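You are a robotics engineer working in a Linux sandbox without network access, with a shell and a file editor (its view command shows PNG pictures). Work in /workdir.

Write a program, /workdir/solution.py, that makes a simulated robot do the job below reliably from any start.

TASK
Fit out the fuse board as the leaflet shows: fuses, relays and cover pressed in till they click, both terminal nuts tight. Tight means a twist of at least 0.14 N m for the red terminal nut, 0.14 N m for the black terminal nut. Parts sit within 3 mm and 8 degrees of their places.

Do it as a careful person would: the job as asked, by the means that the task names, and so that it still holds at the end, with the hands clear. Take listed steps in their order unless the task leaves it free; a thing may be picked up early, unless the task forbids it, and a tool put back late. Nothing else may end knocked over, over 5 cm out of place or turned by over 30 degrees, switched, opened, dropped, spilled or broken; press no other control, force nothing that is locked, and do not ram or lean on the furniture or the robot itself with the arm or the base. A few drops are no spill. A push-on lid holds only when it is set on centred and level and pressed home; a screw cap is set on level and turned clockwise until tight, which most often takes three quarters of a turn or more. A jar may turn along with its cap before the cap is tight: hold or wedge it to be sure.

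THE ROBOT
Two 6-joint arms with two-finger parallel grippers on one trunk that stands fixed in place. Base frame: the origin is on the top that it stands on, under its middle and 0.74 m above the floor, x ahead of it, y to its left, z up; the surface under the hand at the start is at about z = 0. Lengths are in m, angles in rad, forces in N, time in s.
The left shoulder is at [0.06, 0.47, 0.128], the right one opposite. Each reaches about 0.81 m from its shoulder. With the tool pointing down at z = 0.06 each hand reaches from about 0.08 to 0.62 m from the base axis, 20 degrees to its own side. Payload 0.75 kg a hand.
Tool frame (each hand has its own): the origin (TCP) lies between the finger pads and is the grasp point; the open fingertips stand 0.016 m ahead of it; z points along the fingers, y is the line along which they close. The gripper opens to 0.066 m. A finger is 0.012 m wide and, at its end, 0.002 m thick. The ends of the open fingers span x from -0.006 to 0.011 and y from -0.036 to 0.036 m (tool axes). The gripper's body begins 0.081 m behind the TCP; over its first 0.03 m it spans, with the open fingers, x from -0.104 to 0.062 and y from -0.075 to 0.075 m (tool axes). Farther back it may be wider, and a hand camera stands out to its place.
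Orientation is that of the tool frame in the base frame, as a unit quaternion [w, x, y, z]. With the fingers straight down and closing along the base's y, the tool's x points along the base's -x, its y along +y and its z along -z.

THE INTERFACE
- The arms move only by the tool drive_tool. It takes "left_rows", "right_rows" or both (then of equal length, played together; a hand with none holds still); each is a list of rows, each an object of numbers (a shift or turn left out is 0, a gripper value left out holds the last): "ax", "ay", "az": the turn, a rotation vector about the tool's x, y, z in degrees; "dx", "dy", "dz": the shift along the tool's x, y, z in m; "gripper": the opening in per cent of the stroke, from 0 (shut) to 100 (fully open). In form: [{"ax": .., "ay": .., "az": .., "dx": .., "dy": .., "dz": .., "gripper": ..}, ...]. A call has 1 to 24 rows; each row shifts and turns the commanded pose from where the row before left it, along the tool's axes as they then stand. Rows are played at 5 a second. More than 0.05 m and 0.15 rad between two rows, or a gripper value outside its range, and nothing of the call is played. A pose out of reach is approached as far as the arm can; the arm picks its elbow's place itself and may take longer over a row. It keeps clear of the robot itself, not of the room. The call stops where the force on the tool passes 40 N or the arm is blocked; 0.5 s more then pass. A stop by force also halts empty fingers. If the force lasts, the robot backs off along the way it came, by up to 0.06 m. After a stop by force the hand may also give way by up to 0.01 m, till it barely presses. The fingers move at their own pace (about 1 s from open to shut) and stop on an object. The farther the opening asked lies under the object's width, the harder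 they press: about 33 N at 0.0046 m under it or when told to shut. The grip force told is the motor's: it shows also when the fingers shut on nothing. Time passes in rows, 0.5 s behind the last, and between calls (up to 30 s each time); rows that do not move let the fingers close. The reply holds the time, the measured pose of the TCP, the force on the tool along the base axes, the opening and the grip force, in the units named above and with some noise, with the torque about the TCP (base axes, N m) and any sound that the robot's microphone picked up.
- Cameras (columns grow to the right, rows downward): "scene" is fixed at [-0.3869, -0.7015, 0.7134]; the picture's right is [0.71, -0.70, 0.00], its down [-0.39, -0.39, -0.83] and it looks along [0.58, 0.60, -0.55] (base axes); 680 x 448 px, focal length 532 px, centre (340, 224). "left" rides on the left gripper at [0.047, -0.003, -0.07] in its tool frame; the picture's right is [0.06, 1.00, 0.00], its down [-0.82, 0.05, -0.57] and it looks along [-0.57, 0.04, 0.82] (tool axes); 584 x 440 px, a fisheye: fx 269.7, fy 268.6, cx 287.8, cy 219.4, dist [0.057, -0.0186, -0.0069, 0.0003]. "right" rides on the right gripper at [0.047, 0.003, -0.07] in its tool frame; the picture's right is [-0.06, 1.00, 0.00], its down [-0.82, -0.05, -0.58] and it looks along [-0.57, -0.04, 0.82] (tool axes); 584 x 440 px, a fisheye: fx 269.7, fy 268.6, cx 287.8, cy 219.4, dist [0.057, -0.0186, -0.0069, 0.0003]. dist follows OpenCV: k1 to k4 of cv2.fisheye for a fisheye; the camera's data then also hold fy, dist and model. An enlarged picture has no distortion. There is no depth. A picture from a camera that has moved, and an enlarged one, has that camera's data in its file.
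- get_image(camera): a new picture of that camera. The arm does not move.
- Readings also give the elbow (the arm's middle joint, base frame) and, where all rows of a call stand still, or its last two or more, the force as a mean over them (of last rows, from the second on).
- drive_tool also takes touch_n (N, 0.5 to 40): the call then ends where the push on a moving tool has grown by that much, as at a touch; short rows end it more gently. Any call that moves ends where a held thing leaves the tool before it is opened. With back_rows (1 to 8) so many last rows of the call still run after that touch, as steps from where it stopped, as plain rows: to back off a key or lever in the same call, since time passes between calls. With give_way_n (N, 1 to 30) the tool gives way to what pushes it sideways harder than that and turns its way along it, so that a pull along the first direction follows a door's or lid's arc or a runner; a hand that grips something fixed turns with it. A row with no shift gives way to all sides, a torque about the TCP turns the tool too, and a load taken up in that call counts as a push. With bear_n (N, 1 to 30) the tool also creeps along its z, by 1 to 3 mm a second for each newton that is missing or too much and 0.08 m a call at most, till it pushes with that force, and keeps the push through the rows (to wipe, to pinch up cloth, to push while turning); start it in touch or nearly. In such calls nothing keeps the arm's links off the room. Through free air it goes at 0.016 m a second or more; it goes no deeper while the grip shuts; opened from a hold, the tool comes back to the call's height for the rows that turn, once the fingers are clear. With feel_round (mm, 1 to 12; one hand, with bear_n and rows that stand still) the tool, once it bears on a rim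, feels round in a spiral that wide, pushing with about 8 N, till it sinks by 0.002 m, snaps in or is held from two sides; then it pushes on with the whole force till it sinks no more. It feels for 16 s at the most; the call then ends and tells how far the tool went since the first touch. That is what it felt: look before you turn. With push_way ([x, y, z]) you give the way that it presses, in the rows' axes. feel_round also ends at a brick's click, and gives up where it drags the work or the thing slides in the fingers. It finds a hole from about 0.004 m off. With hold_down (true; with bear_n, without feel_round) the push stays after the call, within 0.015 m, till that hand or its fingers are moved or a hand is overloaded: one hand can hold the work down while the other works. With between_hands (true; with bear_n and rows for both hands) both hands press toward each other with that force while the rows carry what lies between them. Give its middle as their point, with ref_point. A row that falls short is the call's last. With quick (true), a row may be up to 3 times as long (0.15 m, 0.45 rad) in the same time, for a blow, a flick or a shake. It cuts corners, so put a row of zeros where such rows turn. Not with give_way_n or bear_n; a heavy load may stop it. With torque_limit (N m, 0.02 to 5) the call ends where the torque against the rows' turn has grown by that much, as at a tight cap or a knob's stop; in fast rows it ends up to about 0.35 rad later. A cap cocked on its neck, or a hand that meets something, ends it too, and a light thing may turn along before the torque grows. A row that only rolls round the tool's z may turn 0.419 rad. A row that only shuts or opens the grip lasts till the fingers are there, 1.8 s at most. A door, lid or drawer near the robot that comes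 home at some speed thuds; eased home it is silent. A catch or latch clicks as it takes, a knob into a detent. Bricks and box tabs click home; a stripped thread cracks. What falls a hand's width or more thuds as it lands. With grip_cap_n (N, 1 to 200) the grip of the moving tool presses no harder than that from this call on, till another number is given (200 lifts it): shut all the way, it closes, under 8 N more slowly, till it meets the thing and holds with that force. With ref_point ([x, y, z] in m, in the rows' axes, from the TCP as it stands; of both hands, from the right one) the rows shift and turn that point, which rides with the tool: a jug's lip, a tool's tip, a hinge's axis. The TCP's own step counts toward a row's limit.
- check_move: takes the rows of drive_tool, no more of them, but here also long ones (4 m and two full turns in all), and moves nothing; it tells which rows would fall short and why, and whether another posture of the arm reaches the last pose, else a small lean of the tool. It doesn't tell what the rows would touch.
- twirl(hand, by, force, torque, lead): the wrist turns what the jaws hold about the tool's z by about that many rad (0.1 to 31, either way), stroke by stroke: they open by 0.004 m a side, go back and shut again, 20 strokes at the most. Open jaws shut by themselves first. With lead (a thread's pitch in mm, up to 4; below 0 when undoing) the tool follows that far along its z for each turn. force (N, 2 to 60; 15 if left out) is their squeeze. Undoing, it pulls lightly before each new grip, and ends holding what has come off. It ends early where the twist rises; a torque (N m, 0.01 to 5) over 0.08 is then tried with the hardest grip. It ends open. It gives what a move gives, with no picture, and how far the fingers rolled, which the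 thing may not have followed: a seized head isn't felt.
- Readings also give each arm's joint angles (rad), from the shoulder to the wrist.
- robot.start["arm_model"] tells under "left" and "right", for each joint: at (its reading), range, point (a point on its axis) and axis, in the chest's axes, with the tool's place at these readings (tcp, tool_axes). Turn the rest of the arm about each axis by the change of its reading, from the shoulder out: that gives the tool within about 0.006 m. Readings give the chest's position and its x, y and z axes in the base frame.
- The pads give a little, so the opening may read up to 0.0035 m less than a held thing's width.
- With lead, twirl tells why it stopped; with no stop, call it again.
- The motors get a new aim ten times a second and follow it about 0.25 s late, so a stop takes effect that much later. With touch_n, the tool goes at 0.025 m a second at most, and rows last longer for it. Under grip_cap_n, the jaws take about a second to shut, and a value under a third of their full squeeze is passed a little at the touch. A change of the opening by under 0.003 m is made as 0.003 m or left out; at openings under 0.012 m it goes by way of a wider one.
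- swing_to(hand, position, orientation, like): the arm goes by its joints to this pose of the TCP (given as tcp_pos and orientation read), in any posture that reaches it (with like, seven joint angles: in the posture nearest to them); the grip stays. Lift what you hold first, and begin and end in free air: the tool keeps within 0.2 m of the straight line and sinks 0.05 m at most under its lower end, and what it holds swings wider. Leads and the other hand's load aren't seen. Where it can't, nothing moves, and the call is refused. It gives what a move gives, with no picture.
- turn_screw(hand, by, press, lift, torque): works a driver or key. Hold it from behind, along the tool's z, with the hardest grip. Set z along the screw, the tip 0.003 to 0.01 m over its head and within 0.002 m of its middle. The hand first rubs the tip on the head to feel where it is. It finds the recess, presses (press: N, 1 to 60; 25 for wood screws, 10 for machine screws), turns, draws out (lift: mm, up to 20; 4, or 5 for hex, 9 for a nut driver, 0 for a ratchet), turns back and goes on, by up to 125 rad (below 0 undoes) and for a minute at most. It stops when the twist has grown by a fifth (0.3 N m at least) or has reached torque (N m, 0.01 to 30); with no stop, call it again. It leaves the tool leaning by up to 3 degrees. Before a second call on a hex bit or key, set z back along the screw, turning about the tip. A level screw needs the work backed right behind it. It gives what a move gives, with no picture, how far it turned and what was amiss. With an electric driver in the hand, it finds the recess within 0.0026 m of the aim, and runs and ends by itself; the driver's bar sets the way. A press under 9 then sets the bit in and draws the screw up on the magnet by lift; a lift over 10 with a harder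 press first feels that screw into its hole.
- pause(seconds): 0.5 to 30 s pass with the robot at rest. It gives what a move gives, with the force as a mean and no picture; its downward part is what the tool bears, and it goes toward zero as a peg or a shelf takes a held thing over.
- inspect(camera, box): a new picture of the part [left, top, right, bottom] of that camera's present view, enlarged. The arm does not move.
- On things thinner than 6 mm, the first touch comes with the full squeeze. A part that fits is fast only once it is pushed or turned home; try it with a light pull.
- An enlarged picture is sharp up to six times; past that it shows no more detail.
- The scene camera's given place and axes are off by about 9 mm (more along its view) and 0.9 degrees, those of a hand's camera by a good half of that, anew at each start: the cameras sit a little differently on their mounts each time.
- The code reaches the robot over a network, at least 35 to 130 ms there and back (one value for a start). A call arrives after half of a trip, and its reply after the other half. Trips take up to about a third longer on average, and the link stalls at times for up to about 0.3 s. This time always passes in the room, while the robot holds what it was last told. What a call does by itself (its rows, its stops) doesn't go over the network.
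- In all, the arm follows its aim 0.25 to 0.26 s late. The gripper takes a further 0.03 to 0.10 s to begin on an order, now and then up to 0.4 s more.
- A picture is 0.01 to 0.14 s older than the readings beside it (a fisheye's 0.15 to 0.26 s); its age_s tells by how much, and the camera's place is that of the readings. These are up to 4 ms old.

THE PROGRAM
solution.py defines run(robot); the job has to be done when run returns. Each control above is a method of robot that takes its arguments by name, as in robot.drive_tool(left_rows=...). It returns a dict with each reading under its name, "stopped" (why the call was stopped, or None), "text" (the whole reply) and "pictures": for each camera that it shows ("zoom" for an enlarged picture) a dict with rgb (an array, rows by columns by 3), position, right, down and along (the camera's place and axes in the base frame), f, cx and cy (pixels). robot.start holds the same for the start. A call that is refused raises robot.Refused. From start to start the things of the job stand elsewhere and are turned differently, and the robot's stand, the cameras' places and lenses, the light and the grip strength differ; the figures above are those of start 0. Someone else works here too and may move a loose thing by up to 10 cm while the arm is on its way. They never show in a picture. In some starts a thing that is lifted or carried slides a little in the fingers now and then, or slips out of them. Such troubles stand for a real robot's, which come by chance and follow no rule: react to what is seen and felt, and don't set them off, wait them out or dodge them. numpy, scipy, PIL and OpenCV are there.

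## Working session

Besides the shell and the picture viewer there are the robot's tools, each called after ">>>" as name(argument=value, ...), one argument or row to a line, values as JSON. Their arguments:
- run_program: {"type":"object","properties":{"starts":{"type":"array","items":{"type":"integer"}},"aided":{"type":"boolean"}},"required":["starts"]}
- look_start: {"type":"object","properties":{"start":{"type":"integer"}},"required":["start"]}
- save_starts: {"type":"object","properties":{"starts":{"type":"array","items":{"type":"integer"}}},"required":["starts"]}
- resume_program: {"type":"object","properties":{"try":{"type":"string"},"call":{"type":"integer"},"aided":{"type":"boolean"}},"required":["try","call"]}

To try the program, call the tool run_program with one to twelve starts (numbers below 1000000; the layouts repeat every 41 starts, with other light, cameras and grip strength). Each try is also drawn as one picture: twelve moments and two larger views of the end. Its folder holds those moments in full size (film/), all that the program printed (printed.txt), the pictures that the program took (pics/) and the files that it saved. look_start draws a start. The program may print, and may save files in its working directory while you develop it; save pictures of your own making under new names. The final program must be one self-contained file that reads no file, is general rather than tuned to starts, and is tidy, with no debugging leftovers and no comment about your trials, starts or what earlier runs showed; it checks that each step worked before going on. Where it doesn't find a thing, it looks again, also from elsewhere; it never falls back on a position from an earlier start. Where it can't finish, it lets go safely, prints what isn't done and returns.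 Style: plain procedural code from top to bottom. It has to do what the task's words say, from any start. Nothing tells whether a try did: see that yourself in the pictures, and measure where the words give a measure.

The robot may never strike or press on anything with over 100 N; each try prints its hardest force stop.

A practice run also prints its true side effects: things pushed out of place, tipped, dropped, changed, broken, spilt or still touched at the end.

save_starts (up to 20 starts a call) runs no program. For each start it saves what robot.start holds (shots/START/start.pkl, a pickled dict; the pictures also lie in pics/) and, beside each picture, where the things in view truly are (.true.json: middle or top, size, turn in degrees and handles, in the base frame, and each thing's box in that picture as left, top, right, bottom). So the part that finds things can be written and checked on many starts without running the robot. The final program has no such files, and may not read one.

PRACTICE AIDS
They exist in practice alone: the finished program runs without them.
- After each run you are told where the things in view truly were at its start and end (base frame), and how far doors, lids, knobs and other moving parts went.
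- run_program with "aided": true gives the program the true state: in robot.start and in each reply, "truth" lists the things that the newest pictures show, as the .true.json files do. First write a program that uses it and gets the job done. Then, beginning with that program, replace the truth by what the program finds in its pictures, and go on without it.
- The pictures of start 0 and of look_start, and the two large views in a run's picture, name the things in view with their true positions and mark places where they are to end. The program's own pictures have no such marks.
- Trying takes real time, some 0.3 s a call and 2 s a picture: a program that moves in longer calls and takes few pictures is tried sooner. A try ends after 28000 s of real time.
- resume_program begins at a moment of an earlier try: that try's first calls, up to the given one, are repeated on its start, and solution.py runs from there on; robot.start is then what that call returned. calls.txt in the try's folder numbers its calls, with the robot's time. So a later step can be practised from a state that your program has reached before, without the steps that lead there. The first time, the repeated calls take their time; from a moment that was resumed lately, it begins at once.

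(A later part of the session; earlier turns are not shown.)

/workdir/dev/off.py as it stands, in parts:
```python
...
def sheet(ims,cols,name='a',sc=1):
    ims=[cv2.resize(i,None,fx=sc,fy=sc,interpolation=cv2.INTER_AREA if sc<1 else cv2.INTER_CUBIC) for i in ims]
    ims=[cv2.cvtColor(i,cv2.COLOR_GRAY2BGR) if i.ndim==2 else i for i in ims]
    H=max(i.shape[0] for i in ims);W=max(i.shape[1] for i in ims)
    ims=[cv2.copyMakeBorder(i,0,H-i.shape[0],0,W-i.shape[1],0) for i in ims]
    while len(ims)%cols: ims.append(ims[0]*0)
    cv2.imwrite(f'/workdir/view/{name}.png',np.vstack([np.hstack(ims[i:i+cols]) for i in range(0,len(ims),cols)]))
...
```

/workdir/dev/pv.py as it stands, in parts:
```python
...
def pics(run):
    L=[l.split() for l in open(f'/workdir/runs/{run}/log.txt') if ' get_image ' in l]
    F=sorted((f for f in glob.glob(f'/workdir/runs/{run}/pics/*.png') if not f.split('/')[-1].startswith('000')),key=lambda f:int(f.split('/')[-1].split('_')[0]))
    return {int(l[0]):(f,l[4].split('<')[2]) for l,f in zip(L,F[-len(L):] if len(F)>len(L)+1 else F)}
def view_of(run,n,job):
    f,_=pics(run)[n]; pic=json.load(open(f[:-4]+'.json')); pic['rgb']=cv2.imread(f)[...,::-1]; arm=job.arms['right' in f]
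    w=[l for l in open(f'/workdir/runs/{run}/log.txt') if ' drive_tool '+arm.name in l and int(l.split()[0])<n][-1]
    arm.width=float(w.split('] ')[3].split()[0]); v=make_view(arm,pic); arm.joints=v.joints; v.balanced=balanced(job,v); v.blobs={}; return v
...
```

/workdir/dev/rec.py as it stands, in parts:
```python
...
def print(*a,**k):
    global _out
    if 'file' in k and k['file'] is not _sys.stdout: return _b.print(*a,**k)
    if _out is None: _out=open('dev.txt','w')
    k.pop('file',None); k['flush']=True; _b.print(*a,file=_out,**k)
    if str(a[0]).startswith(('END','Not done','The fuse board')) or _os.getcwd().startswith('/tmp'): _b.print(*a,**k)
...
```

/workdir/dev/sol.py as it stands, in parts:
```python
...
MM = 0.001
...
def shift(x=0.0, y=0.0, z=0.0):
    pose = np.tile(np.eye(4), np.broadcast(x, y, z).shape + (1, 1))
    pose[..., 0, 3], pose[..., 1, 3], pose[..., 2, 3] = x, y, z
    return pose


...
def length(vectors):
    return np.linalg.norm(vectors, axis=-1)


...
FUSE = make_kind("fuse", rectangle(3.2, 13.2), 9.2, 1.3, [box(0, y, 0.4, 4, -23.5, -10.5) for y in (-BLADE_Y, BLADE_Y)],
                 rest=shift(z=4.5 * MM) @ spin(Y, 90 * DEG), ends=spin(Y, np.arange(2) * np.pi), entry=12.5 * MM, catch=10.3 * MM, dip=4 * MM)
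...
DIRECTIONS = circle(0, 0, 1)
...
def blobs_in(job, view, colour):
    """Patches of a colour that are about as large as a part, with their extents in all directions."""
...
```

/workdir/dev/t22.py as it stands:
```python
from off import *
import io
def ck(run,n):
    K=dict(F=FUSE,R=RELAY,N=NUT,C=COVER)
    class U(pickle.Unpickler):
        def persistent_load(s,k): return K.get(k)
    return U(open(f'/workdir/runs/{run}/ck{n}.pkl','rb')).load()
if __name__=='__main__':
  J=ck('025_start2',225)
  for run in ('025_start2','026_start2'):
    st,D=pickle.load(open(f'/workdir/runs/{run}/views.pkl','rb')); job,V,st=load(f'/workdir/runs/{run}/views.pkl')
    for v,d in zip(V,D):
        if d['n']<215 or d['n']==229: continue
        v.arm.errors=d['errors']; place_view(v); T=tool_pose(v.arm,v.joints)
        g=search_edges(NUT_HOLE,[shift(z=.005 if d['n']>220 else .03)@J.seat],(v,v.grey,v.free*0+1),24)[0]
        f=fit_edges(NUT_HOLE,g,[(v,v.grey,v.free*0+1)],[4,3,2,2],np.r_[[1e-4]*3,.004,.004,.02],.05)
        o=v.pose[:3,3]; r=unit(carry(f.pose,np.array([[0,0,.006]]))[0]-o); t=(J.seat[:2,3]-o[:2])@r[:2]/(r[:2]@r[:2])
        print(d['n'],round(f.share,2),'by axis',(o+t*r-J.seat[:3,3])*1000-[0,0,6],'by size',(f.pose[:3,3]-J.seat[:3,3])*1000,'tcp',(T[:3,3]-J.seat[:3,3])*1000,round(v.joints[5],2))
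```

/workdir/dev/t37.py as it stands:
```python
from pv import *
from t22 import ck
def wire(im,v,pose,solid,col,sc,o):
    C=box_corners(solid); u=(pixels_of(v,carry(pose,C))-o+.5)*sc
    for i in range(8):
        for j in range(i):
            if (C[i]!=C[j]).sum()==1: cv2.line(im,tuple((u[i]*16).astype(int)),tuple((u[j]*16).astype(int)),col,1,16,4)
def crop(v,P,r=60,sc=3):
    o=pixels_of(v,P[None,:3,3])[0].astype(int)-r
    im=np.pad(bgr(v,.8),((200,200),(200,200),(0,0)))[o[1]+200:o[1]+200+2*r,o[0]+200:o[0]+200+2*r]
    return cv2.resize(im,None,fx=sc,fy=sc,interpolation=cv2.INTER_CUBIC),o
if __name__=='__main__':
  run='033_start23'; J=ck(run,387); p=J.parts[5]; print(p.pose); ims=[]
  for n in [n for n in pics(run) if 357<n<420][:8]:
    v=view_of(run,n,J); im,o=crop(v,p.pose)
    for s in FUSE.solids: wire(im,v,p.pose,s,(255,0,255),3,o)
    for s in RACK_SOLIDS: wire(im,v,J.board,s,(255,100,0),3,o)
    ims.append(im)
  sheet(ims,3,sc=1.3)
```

```bash
cd /workdir/runs; tail -60 039_start25/dev.txt | cut -c1-200; tail -32 039_start25/log.txt | cut -c1-330
```

```text
    inhand 259@383 0.95 [-0.48  0.   -0.07  0.2   0.13 -0.27]
    refit [-2.36  0.02  0.08 -0.24  0.44  0.54] w 0.0279
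    inhand 262@389 0.95 [-0.27  0.01  0.08  0.06 -0.13  0.2 ]
  exam 271@409 (array([222.47,  -0.9 ,   4.5 ]), 'zaxis', array([-0.88,  0.47,  0.  ]), 'sure', 0.14, 'flat', True)
  pick 271@409 right cost 6.3 [164.45  -0.    73.22 -15.38   0.     5.78] 0.041
    inhand 282@429 0.77 [ 0.05  0.   -0.16  0.57  0.06 -0.85]
    refit [ 1.67  0.16 -0.12  0.03 -1.28 -0.22] w 0.0279
    inhand 284@434 1.0 [-0.49 -0.42  0.8   0.43 -0.    0.31]
    inhand 286@436 1.0 [ 0.37 -0.   -0.72 -0.22  0.07 -0.03]
    board [ 0.59 -0.03  0.34]
    lined 289@440 [-0.15 -0.11  0.08 -0.03 -0.64 15.31] 3 
    crept 290@442 [ 0.13 -0.17 -0.3   1.11 -1.37  7.76] 3 
    pressed 293@445 [ 0.17 -0.34 -0.36  1.7  -1.6   5.15] 3 
    inhand 294@445 0.96 [ 0.06 -0.   -0.1  -0.1  -0.01  0.11]
Setback with the green fuse: SVD did not converge.
  RECOVER 299@459
CK 299 
PART 3 green fuse 299@459
Setback with the green fuse: cannot convert float NaN to integer.
  RECOVER 299@459
CK 299 
PART 3 green fuse 299@459
Setback with the green fuse: cannot convert float NaN to integer.
  RECOVER 299@459
CK 299 
PART 3 green fuse 299@459
Setback with the green fuse: cannot convert float NaN to integer.
  RECOVER 299@459
CK 299 
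PART 3 green fuse 299@459
Setback with the green fuse: cannot convert float NaN to integer.
  RECOVER 299@459
CK 299 
PART 3 green fuse 299@459
Setback with the green fuse: cannot convert float NaN to integer.
  RECOVER 299@459
CK 299 
PART 3 green fuse 299@459
Setback with the green fuse: cannot convert float NaN to integer.
  RECOVER 299@459
CK 299 
PART 3 green fuse 299@459
Setback with the green fuse: cannot convert float NaN to integer.
  RECOVER 299@459
CK 299 
PART 3 green fuse 299@459
Setback with the green fuse: cannot convert float NaN to integer.
  RECOVER 299@459
CK 299 
PART 3 green fuse 299@459
Setback with the green fuse: cannot convert float NaN to integer.
  RECOVER 299@459
Setback with the left arm's way back: cannot convert float NaN to integer.
  RECOVER 299@459
Setback with the left arm's way back: cannot convert float NaN to integer.
  RECOVER 299@459
Setback with the left arm's way back: cannot convert float NaN to integer.
  RECOVER 299@459
Not done: the green fuse, the yellow fuse, the green fuse, the yellow fuse, the orange fuse, the cream relay, the black relay, the black terminal nut, the red terminal nut, the clear cover.
END t 461.3 calls 300 pics 58 {'thud': 0, 'pop': 0, 'crack': 0, 'left the tool': 0, 'snap': 3} setbacks 14 MB 275 cpu 79
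269 404.2 get_image left look<look<glance<look_at<examine<g {'camera': 'left'}     
270 409.2 drive_tool left travel<glance<look_at<examine {'left_rows': 20} [0.2429, 0.0316, 0.0735] [-2.6, 5.6, -1.7] [-0.19, -0.11, 0.06] 0.066 []
271 409.2 get_image left look<look<glance<look_at<examine<g {'camera': 'left'}     
272 415.2 drive_tool left travel<use<pick_up<g {'left_rows': 18} [0.2653, 0.4493, 0.3871] [-0.5, -0.6, -2.0] [0.05, -0.11, 0.03] 0.066 []
273 420.0 drive_tool right travel<pick_up<g<fetch {'right_rows': 21} [0.1984, 0.0035, 0.0357] [-0.5, 1.8, 0.1] [-0.16, 0.01, -0.08] 0.0409 []
274 420.0 get_image right look<look<refit_standing<pick_up<g<fetch {'camera': 'right'}     
275 421.3 drive_tool right glide<pick_up<g<fetch {'right_rows': 3} [0.2101, -0.0019, 0.028] [1.4, 3.8, -0.9] [-0.03, -0.08, -0.01] 0.0409 []
276 422.7 drive_tool right glide<pick_up<g<fetch {'right_rows': 3} [0.2077, 0.0, 0.0313] [-0.4, 7.0, 0.7] [-0.22, 0.05, -0.16] 0.0409 []
277 423.9 drive_tool right glide<pick_up<g<fetch {'right_rows': 3} [0.2121, -0.005, 0.0218] [0.5, 10.5, -2.0] [-0.16, 0.04, -0.16] 0.0409 []
278 425.1 drive_tool right glide<pick_up<g<fetch {'right_rows': 3} [0.2158, -0.0054, 0.0181] [0.3, 14.1, -0.5] [-0.24, 0.07, -0.13] 0.0408 []
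279 426.2 drive_tool right glide<pick_up<g<fetch {'right_rows': 3} [0.2167, -0.0057, 0.0179] [1.1, 11.2, -2.3] [-0.2, -0.06, -0.08] 0.0409 []
280 427.4 drive_tool right set_fingers<pick_up<g<fetch<fit_part<g {'right_rows': 1, 'grip_cap_n': 200} [0.2167, -0.0058, 0.0181] [0.0, 2.0, 1.2] [0.21, 0.06, 0.11] 0.0279 []
281 429.2 drive_tool right glide<pick_up<g<fetch {'right_rows': 6} [0.2166, -0.0059, 0.0599] [0.8, 2.7, -1.5] [0.05, 0.04, 0.06] 0.0279 []
282 429.2 get_image right look<look<pick_up<g<fetch<fit_part {'camera': 'right'}     
283 434.4 drive_tool right travel<put_in<fit_part<g {'right_rows': 21} [0.3861, -0.0141, 0.0969] [-1.4, -1.5, 0.5] [-0.02, 0.01, 0.05] 0.0279 []
284 434.4 get_image right look<look<sight_seat<line_up<g<put_in {'camera': 'right'}     
285 436.0 drive_tool right glide<line_up<g<put_in {'right_rows': 4} [0.3876, -0.0109, 0.0781] [1.3, 1.0, -0.7] [0.0, 0.12, 0.18] 0.0279 []
286 436.0 get_image right look<look<sight_seat<line_up<g<put_in {'camera': 'right'}     
287 437.4 drive_tool right glide<line_up<g<put_in {'right_rows': 3} [0.3883, -0.0104, 0.0756] [-1.5, -2.0, -0.8] [0.06, -0.05, -0.11] 0.0279 []
288 438.6 drive_tool right glide<line_up<g<put_in {'right_rows': 3} [0.3876, -0.0108, 0.075] [-2.7, -1.5, -1.5] [0.02, -0.13, -0.22] 0.0279 []
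289 439.8 drive_tool right glide<line_up<g<put_in {'right_rows': 3} [0.3889, -0.0115, 0.0758] [-2.3, -0.9, -1.2] [0.02, -0.08, -0.11] 0.0279 []
290 441.5 drive_tool right creep<g<put_in<fit_part {'right_rows': 6} [0.3897, -0.0103, 0.0683] [-1.0, -0.4, 2.1] [0.12, 0.13, 0.11] 0.0279 []
291 443.1 drive_tool right press_home<g<put_in<fit_part<g {'right_rows': 5} [0.39, -0.0098, 0.0659] [-0.4, -1.9, 14.1] [0.03, -0.13, -0.04] 0.0279 []
292 444.1 drive_tool right press_home<g<put_in<fit_part<g {'right_rows': 2} [0.39, -0.0098, 0.0657] [0.1, 1.2, 17.4] [0.13, 0.07, 0.2] 0.0279 []
293 445.1 drive_tool right press_home<g<put_in<fit_part<g {'right_rows': 2} [0.39, -0.0097, 0.0657] [-1.8, -2.1, -1.0] [-0.09, -0.15, -0.22] 0.0279 []
294 445.1 get_image right look<look<sight_seat<put_in<fit_part<g {'camera': 'right'}     
295 446.3 drive_tool right set_fingers<let_go<fit_part<g<<lambda><persist {'right_rows': 1, 'grip_cap_n': 200} [0.39, -0.0095, 0.066] [-2.3, -1.5, -0.3] [-0.04, -0.18, -0.15] 0.0349 []
296 448.1 drive_tool right glide<let_go<fit_part<g {'right_rows': 6} [0.3904, -0.0097, 0.1041] [3.0, 3.4, -1.8] [-0.04, 0.0, 0.04] 0.0349 []
297 453.0 drive_tool right travel<use<hand_above<press_with_fingertips {'right_rows': 21} [0.2668, -0.4485, 0.391] [-0.5, -0.1, -1.3] [0.05, -0.17, 0.01] 0.0349 []
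298 457.6 drive_tool left travel<hand_above<press_with_fingertips<g {'left_rows': 20} [0.3906, 0.0064, 0.1197] [-3.4, 5.1, 0.5] [-0.13, -0.06, 0.0] 0.066 []
299 459.0 drive_tool left set_fingers<press_with_fingertips<g<fit_part<g<<lambda> {'left_rows': 1, 'grip_cap_n': 200} [0.3897, 0.0065, 0.119] [-2.0, 3.2, 1.3] [-0.15, -0.08, -0.02] 0.0095 []
300 461.3 drive_tool right travel<<lambda><persist<run {'right_rows': 4} [0.2705, -0.4444, 0.3882] [0.2, -0.4, -2.9] [0.06, -0.26, 0.06] 0.0349 []
```

```bash
cd /workdir/runs; awk '/PART 3 green fuse 250/,/PART 4/' 039_start26/dev.txt | cut -c1-200; grep -n "pop\|snap" 039_start26/log.txt | cut -c1-220 | head -12
```

```text
PART 3 green fuse 250@370
  exam 254@376 (array([487.34, 219.67,   4.5 ]), 'zaxis', array([ 0.17, -0.98, -0.  ]), 'sure', 0.12, 'flat', True)
  stage [ -0.   -90.01  -0.   250.   175.     4.5 ] cpu 3
  pick 264@376 left cost 3.5 [  0.   -80.01   0.    12.78   0.    -9.87] 0.041
    inhand 275@398 0.95 [-0.25  0.02  0.07  0.12  0.09 -0.98]
    refit [0.36 0.02 0.02 0.17 1.66 0.06] w 0.0281
    inhand 277@403 0.98 [ 0.32 -0.   -0.23  0.36 -0.05  0.17]
  exam 285@414 (array([251.7 , 173.65,   4.5 ]), 'zaxis', array([-1.  ,  0.03,  0.  ]), 'sure', 0.13, 'flat', True)
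  pick 288@414 left cost 5.4 [171.2   -0.    55.63 -14.44   0.     9.66] 0.041
    inhand 299@431 0.92 [ 0.08  0.   -0.18  0.12  0.03  0.03]
    refit [-0.69  0.02  0.11  1.1  -1.9   0.29] w 0.0281
    inhand 303@437 1.0 [-0.05 -0.    0.28  0.06 -0.1   0.24]
    inhand 305@439 1.0 [ 0.03  0.    0.01  0.01 -0.05 -0.07]
    board [-0.11 -0.28  1.31]
    lined 309@444 [-0.09  0.63  0.14 -0.49  0.84 15.81] 3 
    crept 310@445 [ 0.07 -0.38  0.36  0.21  1.09  9.01] 3 
    pressed 313@449 [ 0.12 -0.75  0.46 -0.07  0.79  4.5 ] 3 
    inhand 314@449 1.0 [ 0.01 -0.    0.02 -0.06  0.03  0.15]
Setback with the green fuse: the left arm cannot reach there.
  RECOVER 326@470
CK 326 
PART 3 green fuse 326@470
  exam 330@475 (array([394.68,  10.06,  41.74]), 'zaxis', array([-0.66,  0.07, -0.75]), 'sure', 0.17, 'flat', False)
  stage [ 95.85 106.12  32.07 225.   -75.    20.9 ] cpu 68
  pick 330@475 right cost 3.9 [ 39.04 -39.04  83.73   0.     8.23 -18.66] 0.021
Setback with the green fuse: it is not where it was.
  RECOVER 333@514
CK 333 
PART 3 green fuse 333@514
  exam 344@542 (array([393.93,  10.2 ,  49.84]), 'zaxis', array([ 0.02,  0.2 , -0.98]), 'sure', 0.01, 'flat', False)
TIPS 356@562 False
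  stage [ 110.41   29.58 -110.41  225.    125.      4.5 ] cpu 12
  pick 359@562 left cost 5.3 [  0.    40.     0.   -14.57   0.   -10.36] 0.041
    inhand 372@592 1.0 [ 0.08  0.01  0.28 -0.67 -0.1   1.36]
    refit [ 0.51  0.08  2.3  -2.04  0.44 -0.24] w 0.0281
    inhand 375@601 0.88 [ 0.1   0.    0.4  -0.05 -0.18  0.81]
  exam 383@612 (array([226.13, 122.81,   4.5 ]), 'zaxis', array([0.87, 0.5 , 0.  ]), 'sure', 0.1, 'flat', True)
  pick 383@612 left cost 6.1 [168.06  -0.    64.51 -15.59   0.    10.59] 0.041
    inhand 392@624 0.72 [-0.12 -0.    0.27 -0.69  0.26  1.49]
    refit [-0.76 -0.44 -0.01  1.49 -0.62 -1.28] w 0.0281
    inhand 395@633 0.96 [ 0.18 -1.26 -0.18  1.65 -0.18 -0.35]
    inhand 397@634 0.96 [ 0.    0.    0.08  0.02  0.02 -0.12]
    board [-0.15 -0.81  0.88]
    lined 398@636 [-0.01  0.07 -0.33  0.44 -0.63 15.24] 3 
    crept 399@638 [-0.06 -0.07  0.24 -0.13  0.66  7.49] 3 
    pressed 402@641 [-0.02 -0.42  0.34 -0.35  0.45  3.86] 3 
    inhand 403@641 0.96 [ 0.    0.    0.04 -0.05 -0.    0.07]
Setback with the green fuse: the left arm cannot reach there.
  RECOVER 416@663
CK 416 
PART 3 green fuse 416@663
  exam 420@668 (array([394.61,   9.68,  40.82]), 'zaxis', array([-0.68,  0.04, -0.74]), 'sure', 0.19, 'flat', False)
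  stage [  47.94 -154.33  -62.18  225.    -50.     20.87] cpu 80
  pick 420@668 right cost 4.1 [ 39.04  39.04 -83.73   0.    14.02 -11.76] 0.021
    inhand 433@720 0.61 [ 0.01  0.05 -0.35 -0.06  3.36 -8.24]
    refit [-0.87 -2.91  2.81 -1.96  2.94  2.01] w 0.0079
    inhand 435@723 0.68 [ 0.01 -0.03 -0.11  0.14  1.49 -1.94]
  exam 449@749 (array([226.24, -49.6 ,  25.31]), 'zaxis', array([-0.3 ,  0.61, -0.73]), 'sure', 0.19, 'flat', False)
  stage [ 34.03 151.19  56.57 225.   -50.    20.89] cpu 14
  pick 470@749 right cost 1.3 [ 31.3   31.3  -86.     0.     6.85  -1.17] 0.021
Setback with the green fuse: the fingers did not get it.
  RECOVER 476@774
CK 478 
PART 3 green fuse 478@777
  search 484@792 86 missing []
  exam 488@799 (array([230.37, -48.32,   4.5 ]), 'zaxis', array([-0.85, -0.53, -0.  ]), 'sure', 0.12, 'flat', True)
  stage [110.41 -29.58 110.41 175.   -75.     4.5 ] cpu 8
  pick 500@799 right cost 5.4 [  -0.   -144.01   -0.     14.44    0.      9.66] 0.041
    inhand 510@820 0.92 [-0.05  0.   -0.1  -0.31  0.18  0.37]
    refit [ 0.27 -0.01  0.09 -0.47  0.59  0.57] w 0.0281
    inhand 514@827 1.0 [-0.   -0.   -0.09 -0.03 -0.11 -0.1 ]
    inhand 516@828 1.0 [ 0.01 -0.    0.02 -0.    0.01 -0.06]
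    board [-0.67 -0.64  0.05]
    lined 520@834 [ 0.03 -0.4   0.3  -0.54 -0.32 15.73] 3 
    crept 521@835 [ 0.22  0.28 -0.11 -0.05  1.84  9.32] 3 
    pressed 524@839 [ 0.21  0.44 -0.09  0.13  1.64  0.6 ] 4 
CK 526 
PART 4 yellow fuse 526@842
75:75 190.0 drive_tool left press_home<g<put_in<fit_part<g {'left_rows': 2} [0.3866, 0.1186, 0.0595] [0.6, -0.7, 14.7] [-0.18, 0.03, -0.12] 0.0281 ['heard: snap']
120:120 277.7 drive_tool left press_home<g<press_with_fingertips<g<fit_part {'left_rows': 2} [0.3863, 0.0767, 0.0749] [-2.8, 5.3, 19.6] [-0.17, -0.21, 0.03] 0.0101 ['heard: snap']
248:248 367.2 drive_tool left press_home<g<press_with_fingertips<g<fit_part {'left_rows': 2} [0.3858, 0.0414, 0.0745] [6.8, -9.0, 16.9] [0.14, 0.12, 0.01] 0.0097 ['heard: snap']
325:325 468.5 drive_tool left press_home<g<press_with_fingertips<g<fit_part {'left_rows': 2} [0.3867, 0.0087, 0.0745] [5.1, -5.4, 17.3] [0.18, 0.1, 0.0] 0.0101 ['heard: snap']
371:371 592.0 drive_tool left glide<pick_up<g<fetch {'left_rows': 6} [0.3871, 0.0232, 0.1013] [0.6, -1.5, -1.2] [-0.05, 0.09, 0.0] 0.0281 ['heard: pop']
415:415 661.7 drive_tool left press_home<g<press_with_fingertips<g<fit_part {'left_rows': 2} [0.3863, 0.0095, 0.0745] [5.5, -8.4, 18.0] [0.11, 0.01, 0.01] 0.0101 ['heard: snap']
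432:432 719.6 drive_tool right glide<pick_up<g<fetch {'right_rows': 6} [0.3838, 0.0011, 0.0964] [0.8, 0.7, -1.1] [0.05, 0.05, 0.0] 0.0079 ['heard: pop']
523:523 838.0 drive_tool right press_home<g<put_in<fit_part<g {'right_rows': 2} [0.3802, -0.0079, 0.05] [1.0, 3.1, 12.4] [0.2, 0.08, 0.07] 0.0281 ['heard: snap']
564:564 911.6 drive_tool left press_home<g<press_with_fingertips<g<fit_part {'left_rows': 2} [0.3397, 0.1062, 0.0752] [2.3, -2.4, 15.4] [0.14, -0.11, -0.02] 0.0104 ['heard: snap']
640:640 990.8 drive_tool left press_home<g<put_in<fit_part<g {'left_rows': 2} [0.3389, 0.0853, 0.0607] [0.9, -0.7, 13.7] [-0.32, 0.06, -0.05] 0.0281 ['heard: snap']
694:694 1075.8 drive_tool left feel_round<g<put_in<fit_part<g<<lambda> {'left_rows': 2, 'bear_n': 9, 'feel_round': 4, 'push_way': [-0.5966649998172443, 0.006438387881909117, 0.8024645943308465]} [0.3386, 0.0514, 0.0611] 
824:824 1155.1 drive_tool left press_home<g<put_in<fit_part<g {'left_rows': 2} [0.3386, 0.0216, 0.0605] [2.7, -2.5, -3.2] [-0.06, 0.0, 0.02] 0.0281 ['heard: snap']
```

```bash
cd /workdir/runs; awk '/PART 7 orange fuse 412/,/PART 10/' 039_start20/dev.txt | cut -c1-200; sed -n '425,440p;621,672p' 039_start20/log.txt | grep -v check_move | cut -c1-330
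```

```text
PART 7 orange fuse 412@664
  exam 418@671 (array([177.76, 308.58,   4.5 ]), 'zaxis', array([-1.  , -0.07, -0.  ]), 'sure', 0.12, 'flat', True)
  pick 433@671 left cost 18.9 [  -0.   -132.01   -0.     16.09    0.     12.47] 0.041
Setback with the orange fuse: the left arm was stopped: out of reach.
  RECOVER 437@679
CK 437 
PART 7 orange fuse 437@679
  exam 445@686 (array([178.03, 308.84,   4.5 ]), 'zaxis', array([-1.  , -0.07, -0.  ]), 'sure', 0.11, 'flat', True)
  stage [ 23.51 -87.76  23.51 200.   250.     4.5 ] cpu 4
  pick 534@686 left cost 3.5 [-115.71    0.    137.9    14.34   -0.     -1.01] 0.041
    inhand 544@717 0.82 [ 0.27  0.02 -0.06 -0.12 -0.06 -1.3 ]
    refit [-0.11 -0.03 -0.03 -0.89  0.55  0.72] w 0.0277
    inhand 547@719 0.82 [-0.1   0.39  0.01 -0.13 -0.03  0.04]
  exam 559@731 (array([199.1, 249.8,   4.5]), 'zaxis', array([-0.87, -0.5 , -0.  ]), 'sure', 0.15, 'flat', True)
  pick 562@731 left cost 6.1 [  -0.   -144.01   -0.     14.4     0.     12.16] 0.041
    inhand 574@751 0.96 [ 0.04  0.    0.29 -0.46  0.09 -0.98]
    refit [ 0.07 -0.01  0.03 -0.96  0.17 -0.93] w 0.0277
    inhand 577@757 1.0 [-0.01  0.    0.05  0.27  0.12  1.3 ]
    inhand 579@759 1.0 [-0.02  0.   -0.03  0.03  0.02  0.05]
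    board [-0.31 -0.11  0.64]
    lined 581@762 [ 0.34  0.07 -0.29  0.05  0.6  14.37] 7 
    crept 582@764 [-0.03  0.47  0.06 -0.33 -0.98  8.69] 7 
    pressed 585@767 [-0.2   0.41  0.29 -0.49 -0.74  2.79] 7 
    inhand 586@767 0.96 [-0.02 -0.    0.02 -0.03 -0.03 -0.17]
TIPS 595@785 True
CK 595 
PART 8 cream relay 595@785
  exam 601@799 (array([227.85, -91.09,  23.  ]), 'zaxis', array([0., 0., 1.]), 'sure', 0.21, 'flat', True)
  pick 601@799 right cost 1.9 [127.29 127.29  -0.    -0.    -4.5   13.3 ] 0.04
    inhand 609@810 0.86 [-0.04 -0.2  -0.19  0.05  0.73 -0.74]
    refit [ 0.06  0.34  0.44 -0.66  0.96 -0.64] w 0.0268
    inhand 611@814 0.77 [ 0.18  0.28 -0.22 -0.04  0.59  1.  ]
    inhand 613@815 0.86 [0.45 0.27 0.09 0.   0.14 0.17]
    board [-1.74 -1.22 -0.27]
    lined 617@820 [ 0.04  0.15  0.06 -0.03  0.25 17.25] 8 
    crept 618@823 [-0.05  0.02  0.14 -0.4   0.73  4.92] 8 
    felt 619@834 [-1.41 -1.31 -0.91 -0.56  1.17  0.57] 9 stopped in row 2 (right hand): it sank and bears again, or i
CK 621 
PART 9 black relay 621@837
  exam 626@848 (array([144.8 ,  87.46,  23.  ]), 'zaxis', array([-0., -0.,  1.]), 'sure', 0.17, 'flat', True)
  pick 626@848 right cost 2.3 [  0.   180.01   0.     4.5    0.    13.3 ] 0.034
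Setback with the black relay: something is in the fingers' way.
  RECOVER 636@868
CK 636 
PART 9 black relay 636@868
  exam 643@884 (array([144.77,  87.56,  23.  ]), 'zaxis', array([-0., -0.,  1.]), 'sure', 0.18, 'flat', True)
  stage [  0.     0.   120.01 150.    50.    23.  ] cpu 3
  pick 665@884 right cost 2.3 [127.29 127.29  -0.    -0.    -4.5   13.3 ] 0.04
Setback with the black relay: something is in the fingers' way.
  RECOVER 671@905
CK 671 
PART 9 black relay 671@905
  exam 678@921 (array([144.49,  87.81,  23.  ]), 'zaxis', array([0., 0., 1.]), 'sure', 0.18, 'flat', True)
  stage [  0.     0.   150.01 125.    50.    23.  ] cpu 4
  pick 700@921 left cost 2.9 [177.28  -0.    31.26  -7.71   0.    12.41] 0.034
    inhand 709@939 0.68 [-0.98 -0.47  0.31  0.2  -0.23  0.42]
    refit [-0.05  0.02 -0.14  0.09 -0.15 -1.03] w 0.0209
    inhand 711@944 0.6 [ 0.15  0.05 -0.33 -0.11 -0.04 -0.01]
    inhand 713@946 None [ 0. -0.  0.  0. -0.  0.]
    board [-0.17  0.27  0.34]
    lined 717@951 [-0.42  0.23  0.04 -0.09  0.71 17.97] 9 
    crept 718@954 [ 0.04 -0.11  0.19  1.53  0.64  3.83] 9 
    felt 719@962 [ 2.09 -2.8   0.42  1.04 -0.04  0.51] 10 stopped in row 2 (left hand): it sank and bears again, or is
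CK 721 
PART 10 black terminal nut 721@965
435 678.3 drive_tool left travel<pick_up<g<fetch {'left_rows': 19} [0.138, 0.2952, 0.046] [0.2, -0.9, -0.9] [-0.04, 0.03, -0.09] 0.041 []
436 678.3 get_image left look<look<refit_standing<pick_up<g<fetch {'camera': 'left'}     
437 679.4 drive_tool left glide<pick_up<g<fetch {'left_rows': 4} [0.138, 0.2954, 0.0459] [0.2, -4.0, -0.4] [0.0, 0.0, -0.04] 0.041 ["left hand out of reach, approached as far as the arm can: row 1 (row 1: the arm would meet the robot's body; short by 0.014 m and 0.017 rad)"]
440 682.5 drive_tool left travel<glance<look_at<examine {'left_rows': 11} [0.1373, 0.2823, 0.0768] [1.3, 2.4, 0.3] [-0.1, 0.09, -0.04] 0.0661 []
621 836.8 drive_tool right glide<let_go<fit_part<g {'right_rows': 6} [0.3355, -0.0398, 0.1002] [1.7, 1.9, -1.5] [0.18, -0.06, -0.01] 0.0338 []
622 841.1 drive_tool right travel<use<glance<look_at {'right_rows': 18} [0.2654, -0.4494, 0.3918] [0.7, -0.8, -0.5] [0.05, -0.23, 0.01] 0.0338 []
623 844.9 drive_tool left travel<glance<look_at<examine {'left_rows': 15} [0.1798, 0.0984, 0.0933] [2.5, -4.5, -1.1] [0.14, 0.11, -0.03] 0.0661 []
624 844.9 get_image left look<look<glance<look_at<examine<g {'camera': 'left'}     
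625 848.4 drive_tool left travel<glance<look_at<examine {'left_rows': 13} [0.1213, 0.0716, 0.1062] [-0.8, -3.4, 0.0] [0.11, -0.04, 0.05] 0.0661 []
626 848.4 get_image left look<look<glance<look_at<examine<g {'camera': 'left'}     
627 853.8 drive_tool left travel<use<pick_up<g {'left_rows': 17} [0.2675, 0.4491, 0.39] [-0.9, -1.7, -0.5] [0.05, -0.03, 0.03] 0.0661 []
628 859.3 drive_tool right travel<pick_up<g<fetch {'right_rows': 24} [0.1488, 0.0878, 0.0599] [0.3, 3.3, -0.5] [-0.17, 0.06, 0.01] 0.0338 []
629 859.3 get_image right look<look<refit_standing<pick_up<g<fetch {'camera': 'right'}     
630 861.0 drive_tool right glide<pick_up<g<fetch {'right_rows': 4} [0.1478, 0.0903, 0.0457] [0.0, -2.4, -1.6] [0.25, 0.03, 0.03] 0.0338 []
631 862.3 drive_tool right glide<pick_up<g<fetch {'right_rows': 3} [0.1451, 0.0897, 0.0485] [2.9, 15.5, 0.6] [-0.19, 0.08, 0.0] 0.0338 []
632 863.5 drive_tool right glide<pick_up<g<fetch {'right_rows': 3} [0.1453, 0.09, 0.0406] [1.0, 9.9, -0.6] [-0.18, 0.05, -0.03] 0.0338 []
633 864.7 drive_tool right glide<pick_up<g<fetch {'right_rows': 3} [0.1463, 0.0911, 0.037] [-0.3, -3.1, -0.8] [-0.11, 0.11, 0.0] 0.0338 []
634 866.0 drive_tool right glide<pick_up<g<fetch {'right_rows': 3} [0.1461, 0.0902, 0.0334] [-1.2, -7.0, -2.8] [0.25, 0.02, -0.02] 0.0338 []
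635 867.2 drive_tool right glide<pick_up<g<fetch {'right_rows': 3} [0.144, 0.091, 0.0339] [-1.0, -1.4, -3.1] [0.25, -0.12, 0.01] 0.0338 []
636 868.5 drive_tool right glide<pick_up<g<fetch {'right_rows': 3} [0.1445, 0.0909, 0.0401] [-1.4, -10.7, -2.1] [0.22, 0.0, 0.0] 0.0338 []
637 874.0 drive_tool right travel<use<glance<look_at {'right_rows': 24} [0.2626, -0.4525, 0.3923] [1.3, 0.1, 5.0] [0.0, 0.09, 0.01] 0.0338 []
638 875.3 drive_tool right travel<use<glance<look_at {'right_rows': 3} [0.2686, -0.4513, 0.3862] [0.6, -1.0, 1.9] [0.07, 0.2, 0.06] 0.0338 []
639 879.0 drive_tool left travel<glance<look_at<examine {'left_rows': 15} [0.1788, 0.0972, 0.0912] [-1.2, 3.2, -0.2] [0.12, 0.03, -0.08] 0.0661 []
640 879.0 get_image left look<look<glance<look_at<examine<g {'camera': 'left'}     
641 880.7 drive_tool right travel<use<glance<look_at {'right_rows': 4} [0.2696, -0.4452, 0.3876] [-0.7, -1.4, 0.0] [0.05, 0.21, 0.09] 0.0338 []
642 884.1 drive_tool left travel<glance<look_at<examine {'left_rows': 13} [0.1227, 0.072, 0.1019] [-0.6, -1.9, -0.1] [0.18, 0.07, 0.03] 0.0661 []
643 884.1 get_image left look<look<glance<look_at<examine<g {'camera': 'left'}     
666 895.3 drive_tool left travel<use<pick_up<g {'left_rows': 17} [0.2656, 0.4466, 0.3903] [-1.9, -1.1, -0.2] [0.05, 0.07, 0.02] 0.0661 []
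667 900.9 drive_tool right travel<pick_up<g<fetch {'right_rows': 24} [0.1531, 0.0915, 0.0642] [-0.7, 5.5, -0.1] [-0.17, 0.05, 0.01] 0.0398 []
668 900.9 get_image right look<look<refit_standing<pick_up<g<fetch {'camera': 'right'}     
669 902.5 drive_tool right glide<pick_up<g<fetch {'right_rows': 4} [0.1517, 0.0905, 0.0399] [2.3, 17.1, 0.5] [-0.26, -0.04, 0.0] 0.0398 []
670 903.8 drive_tool right glide<pick_up<g<fetch {'right_rows': 3} [0.1507, 0.0919, 0.0535] [-0.2, 4.5, -0.8] [0.16, 0.05, 0.0] 0.0398 []
671 905.4 drive_tool right glide<pick_up<g<fetch {'right_rows': 4} [0.1508, 0.0912, 0.0458] [-3.1, -13.3, -1.3] [0.27, -0.12, 0.01] 0.0398 []
672 910.9 drive_tool right travel<use<glance<look_at {'right_rows': 24} [0.2721, -0.4508, 0.3843] [-0.6, -1.6, 3.4] [0.06, -0.07, 0.01] 0.0398 []
```

```bash
cd /workdir/runs; sed -n 628,633p 039_start20/calls.txt | cut -c1-600; ls 039_start20 | head -50 | tr '\n' ' '
```

```text
628 859.3 s drive_tool
629 859.4 s get_image
630 861.0 s drive_tool
631 862.3 s drive_tool
632 863.5 s drive_tool
633 864.7 s drive_tool
calls.txt ck128.pkl ck175.pkl ck213.pkl ck25.pkl ck278.pkl ck321.pkl ck412.pkl ck437.pkl ck595.pkl ck621.pkl ck636.pkl ck671.pkl ck71.pkl ck721.pkl ck810.pkl ck901.pkl dev.txt film film.png log.txt pics printed.txt solution.py views.pkl # Notes (dev only)
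```

```bash
cd /workdir/dev; cat > t59.py <<'E'
from t37 import *
run='039_start26'; J=ck(run,326); ims=[]; P=J.board@shift(*np.array(J.parts[3].seat)*MM); print(P[:3,3])
for n in [n for n in pics(run) if 326<n<345 or 416<n<421]:
    v=view_of(run,n,J); im,o=crop(v,P,60,3)
    for s in FUSE.solids: wire(im,v,P,s,(255,0,255),3,o)
    for b in blobs_in(J,v,'green'):
        for d,e,w in zip(DIRECTIONS,b.extents,b.whole):
            c=(d*(e-d@o)+.5)*3; t=d[::-1]*[1,-1]*600
            if w and length(b.spot-P[:3,3])<.06: cv2.line(im,tuple((c+t).astype(int)),tuple((c-t).astype(int)),(0,255,255),1)
    cv2.putText(im,str(n),(5,20),0,.6,(0,255,255),2); ims.append(im)
sheet(ims,4)
E
python3 t59.py
```

```text
[0.39 0.01 0.05]
```

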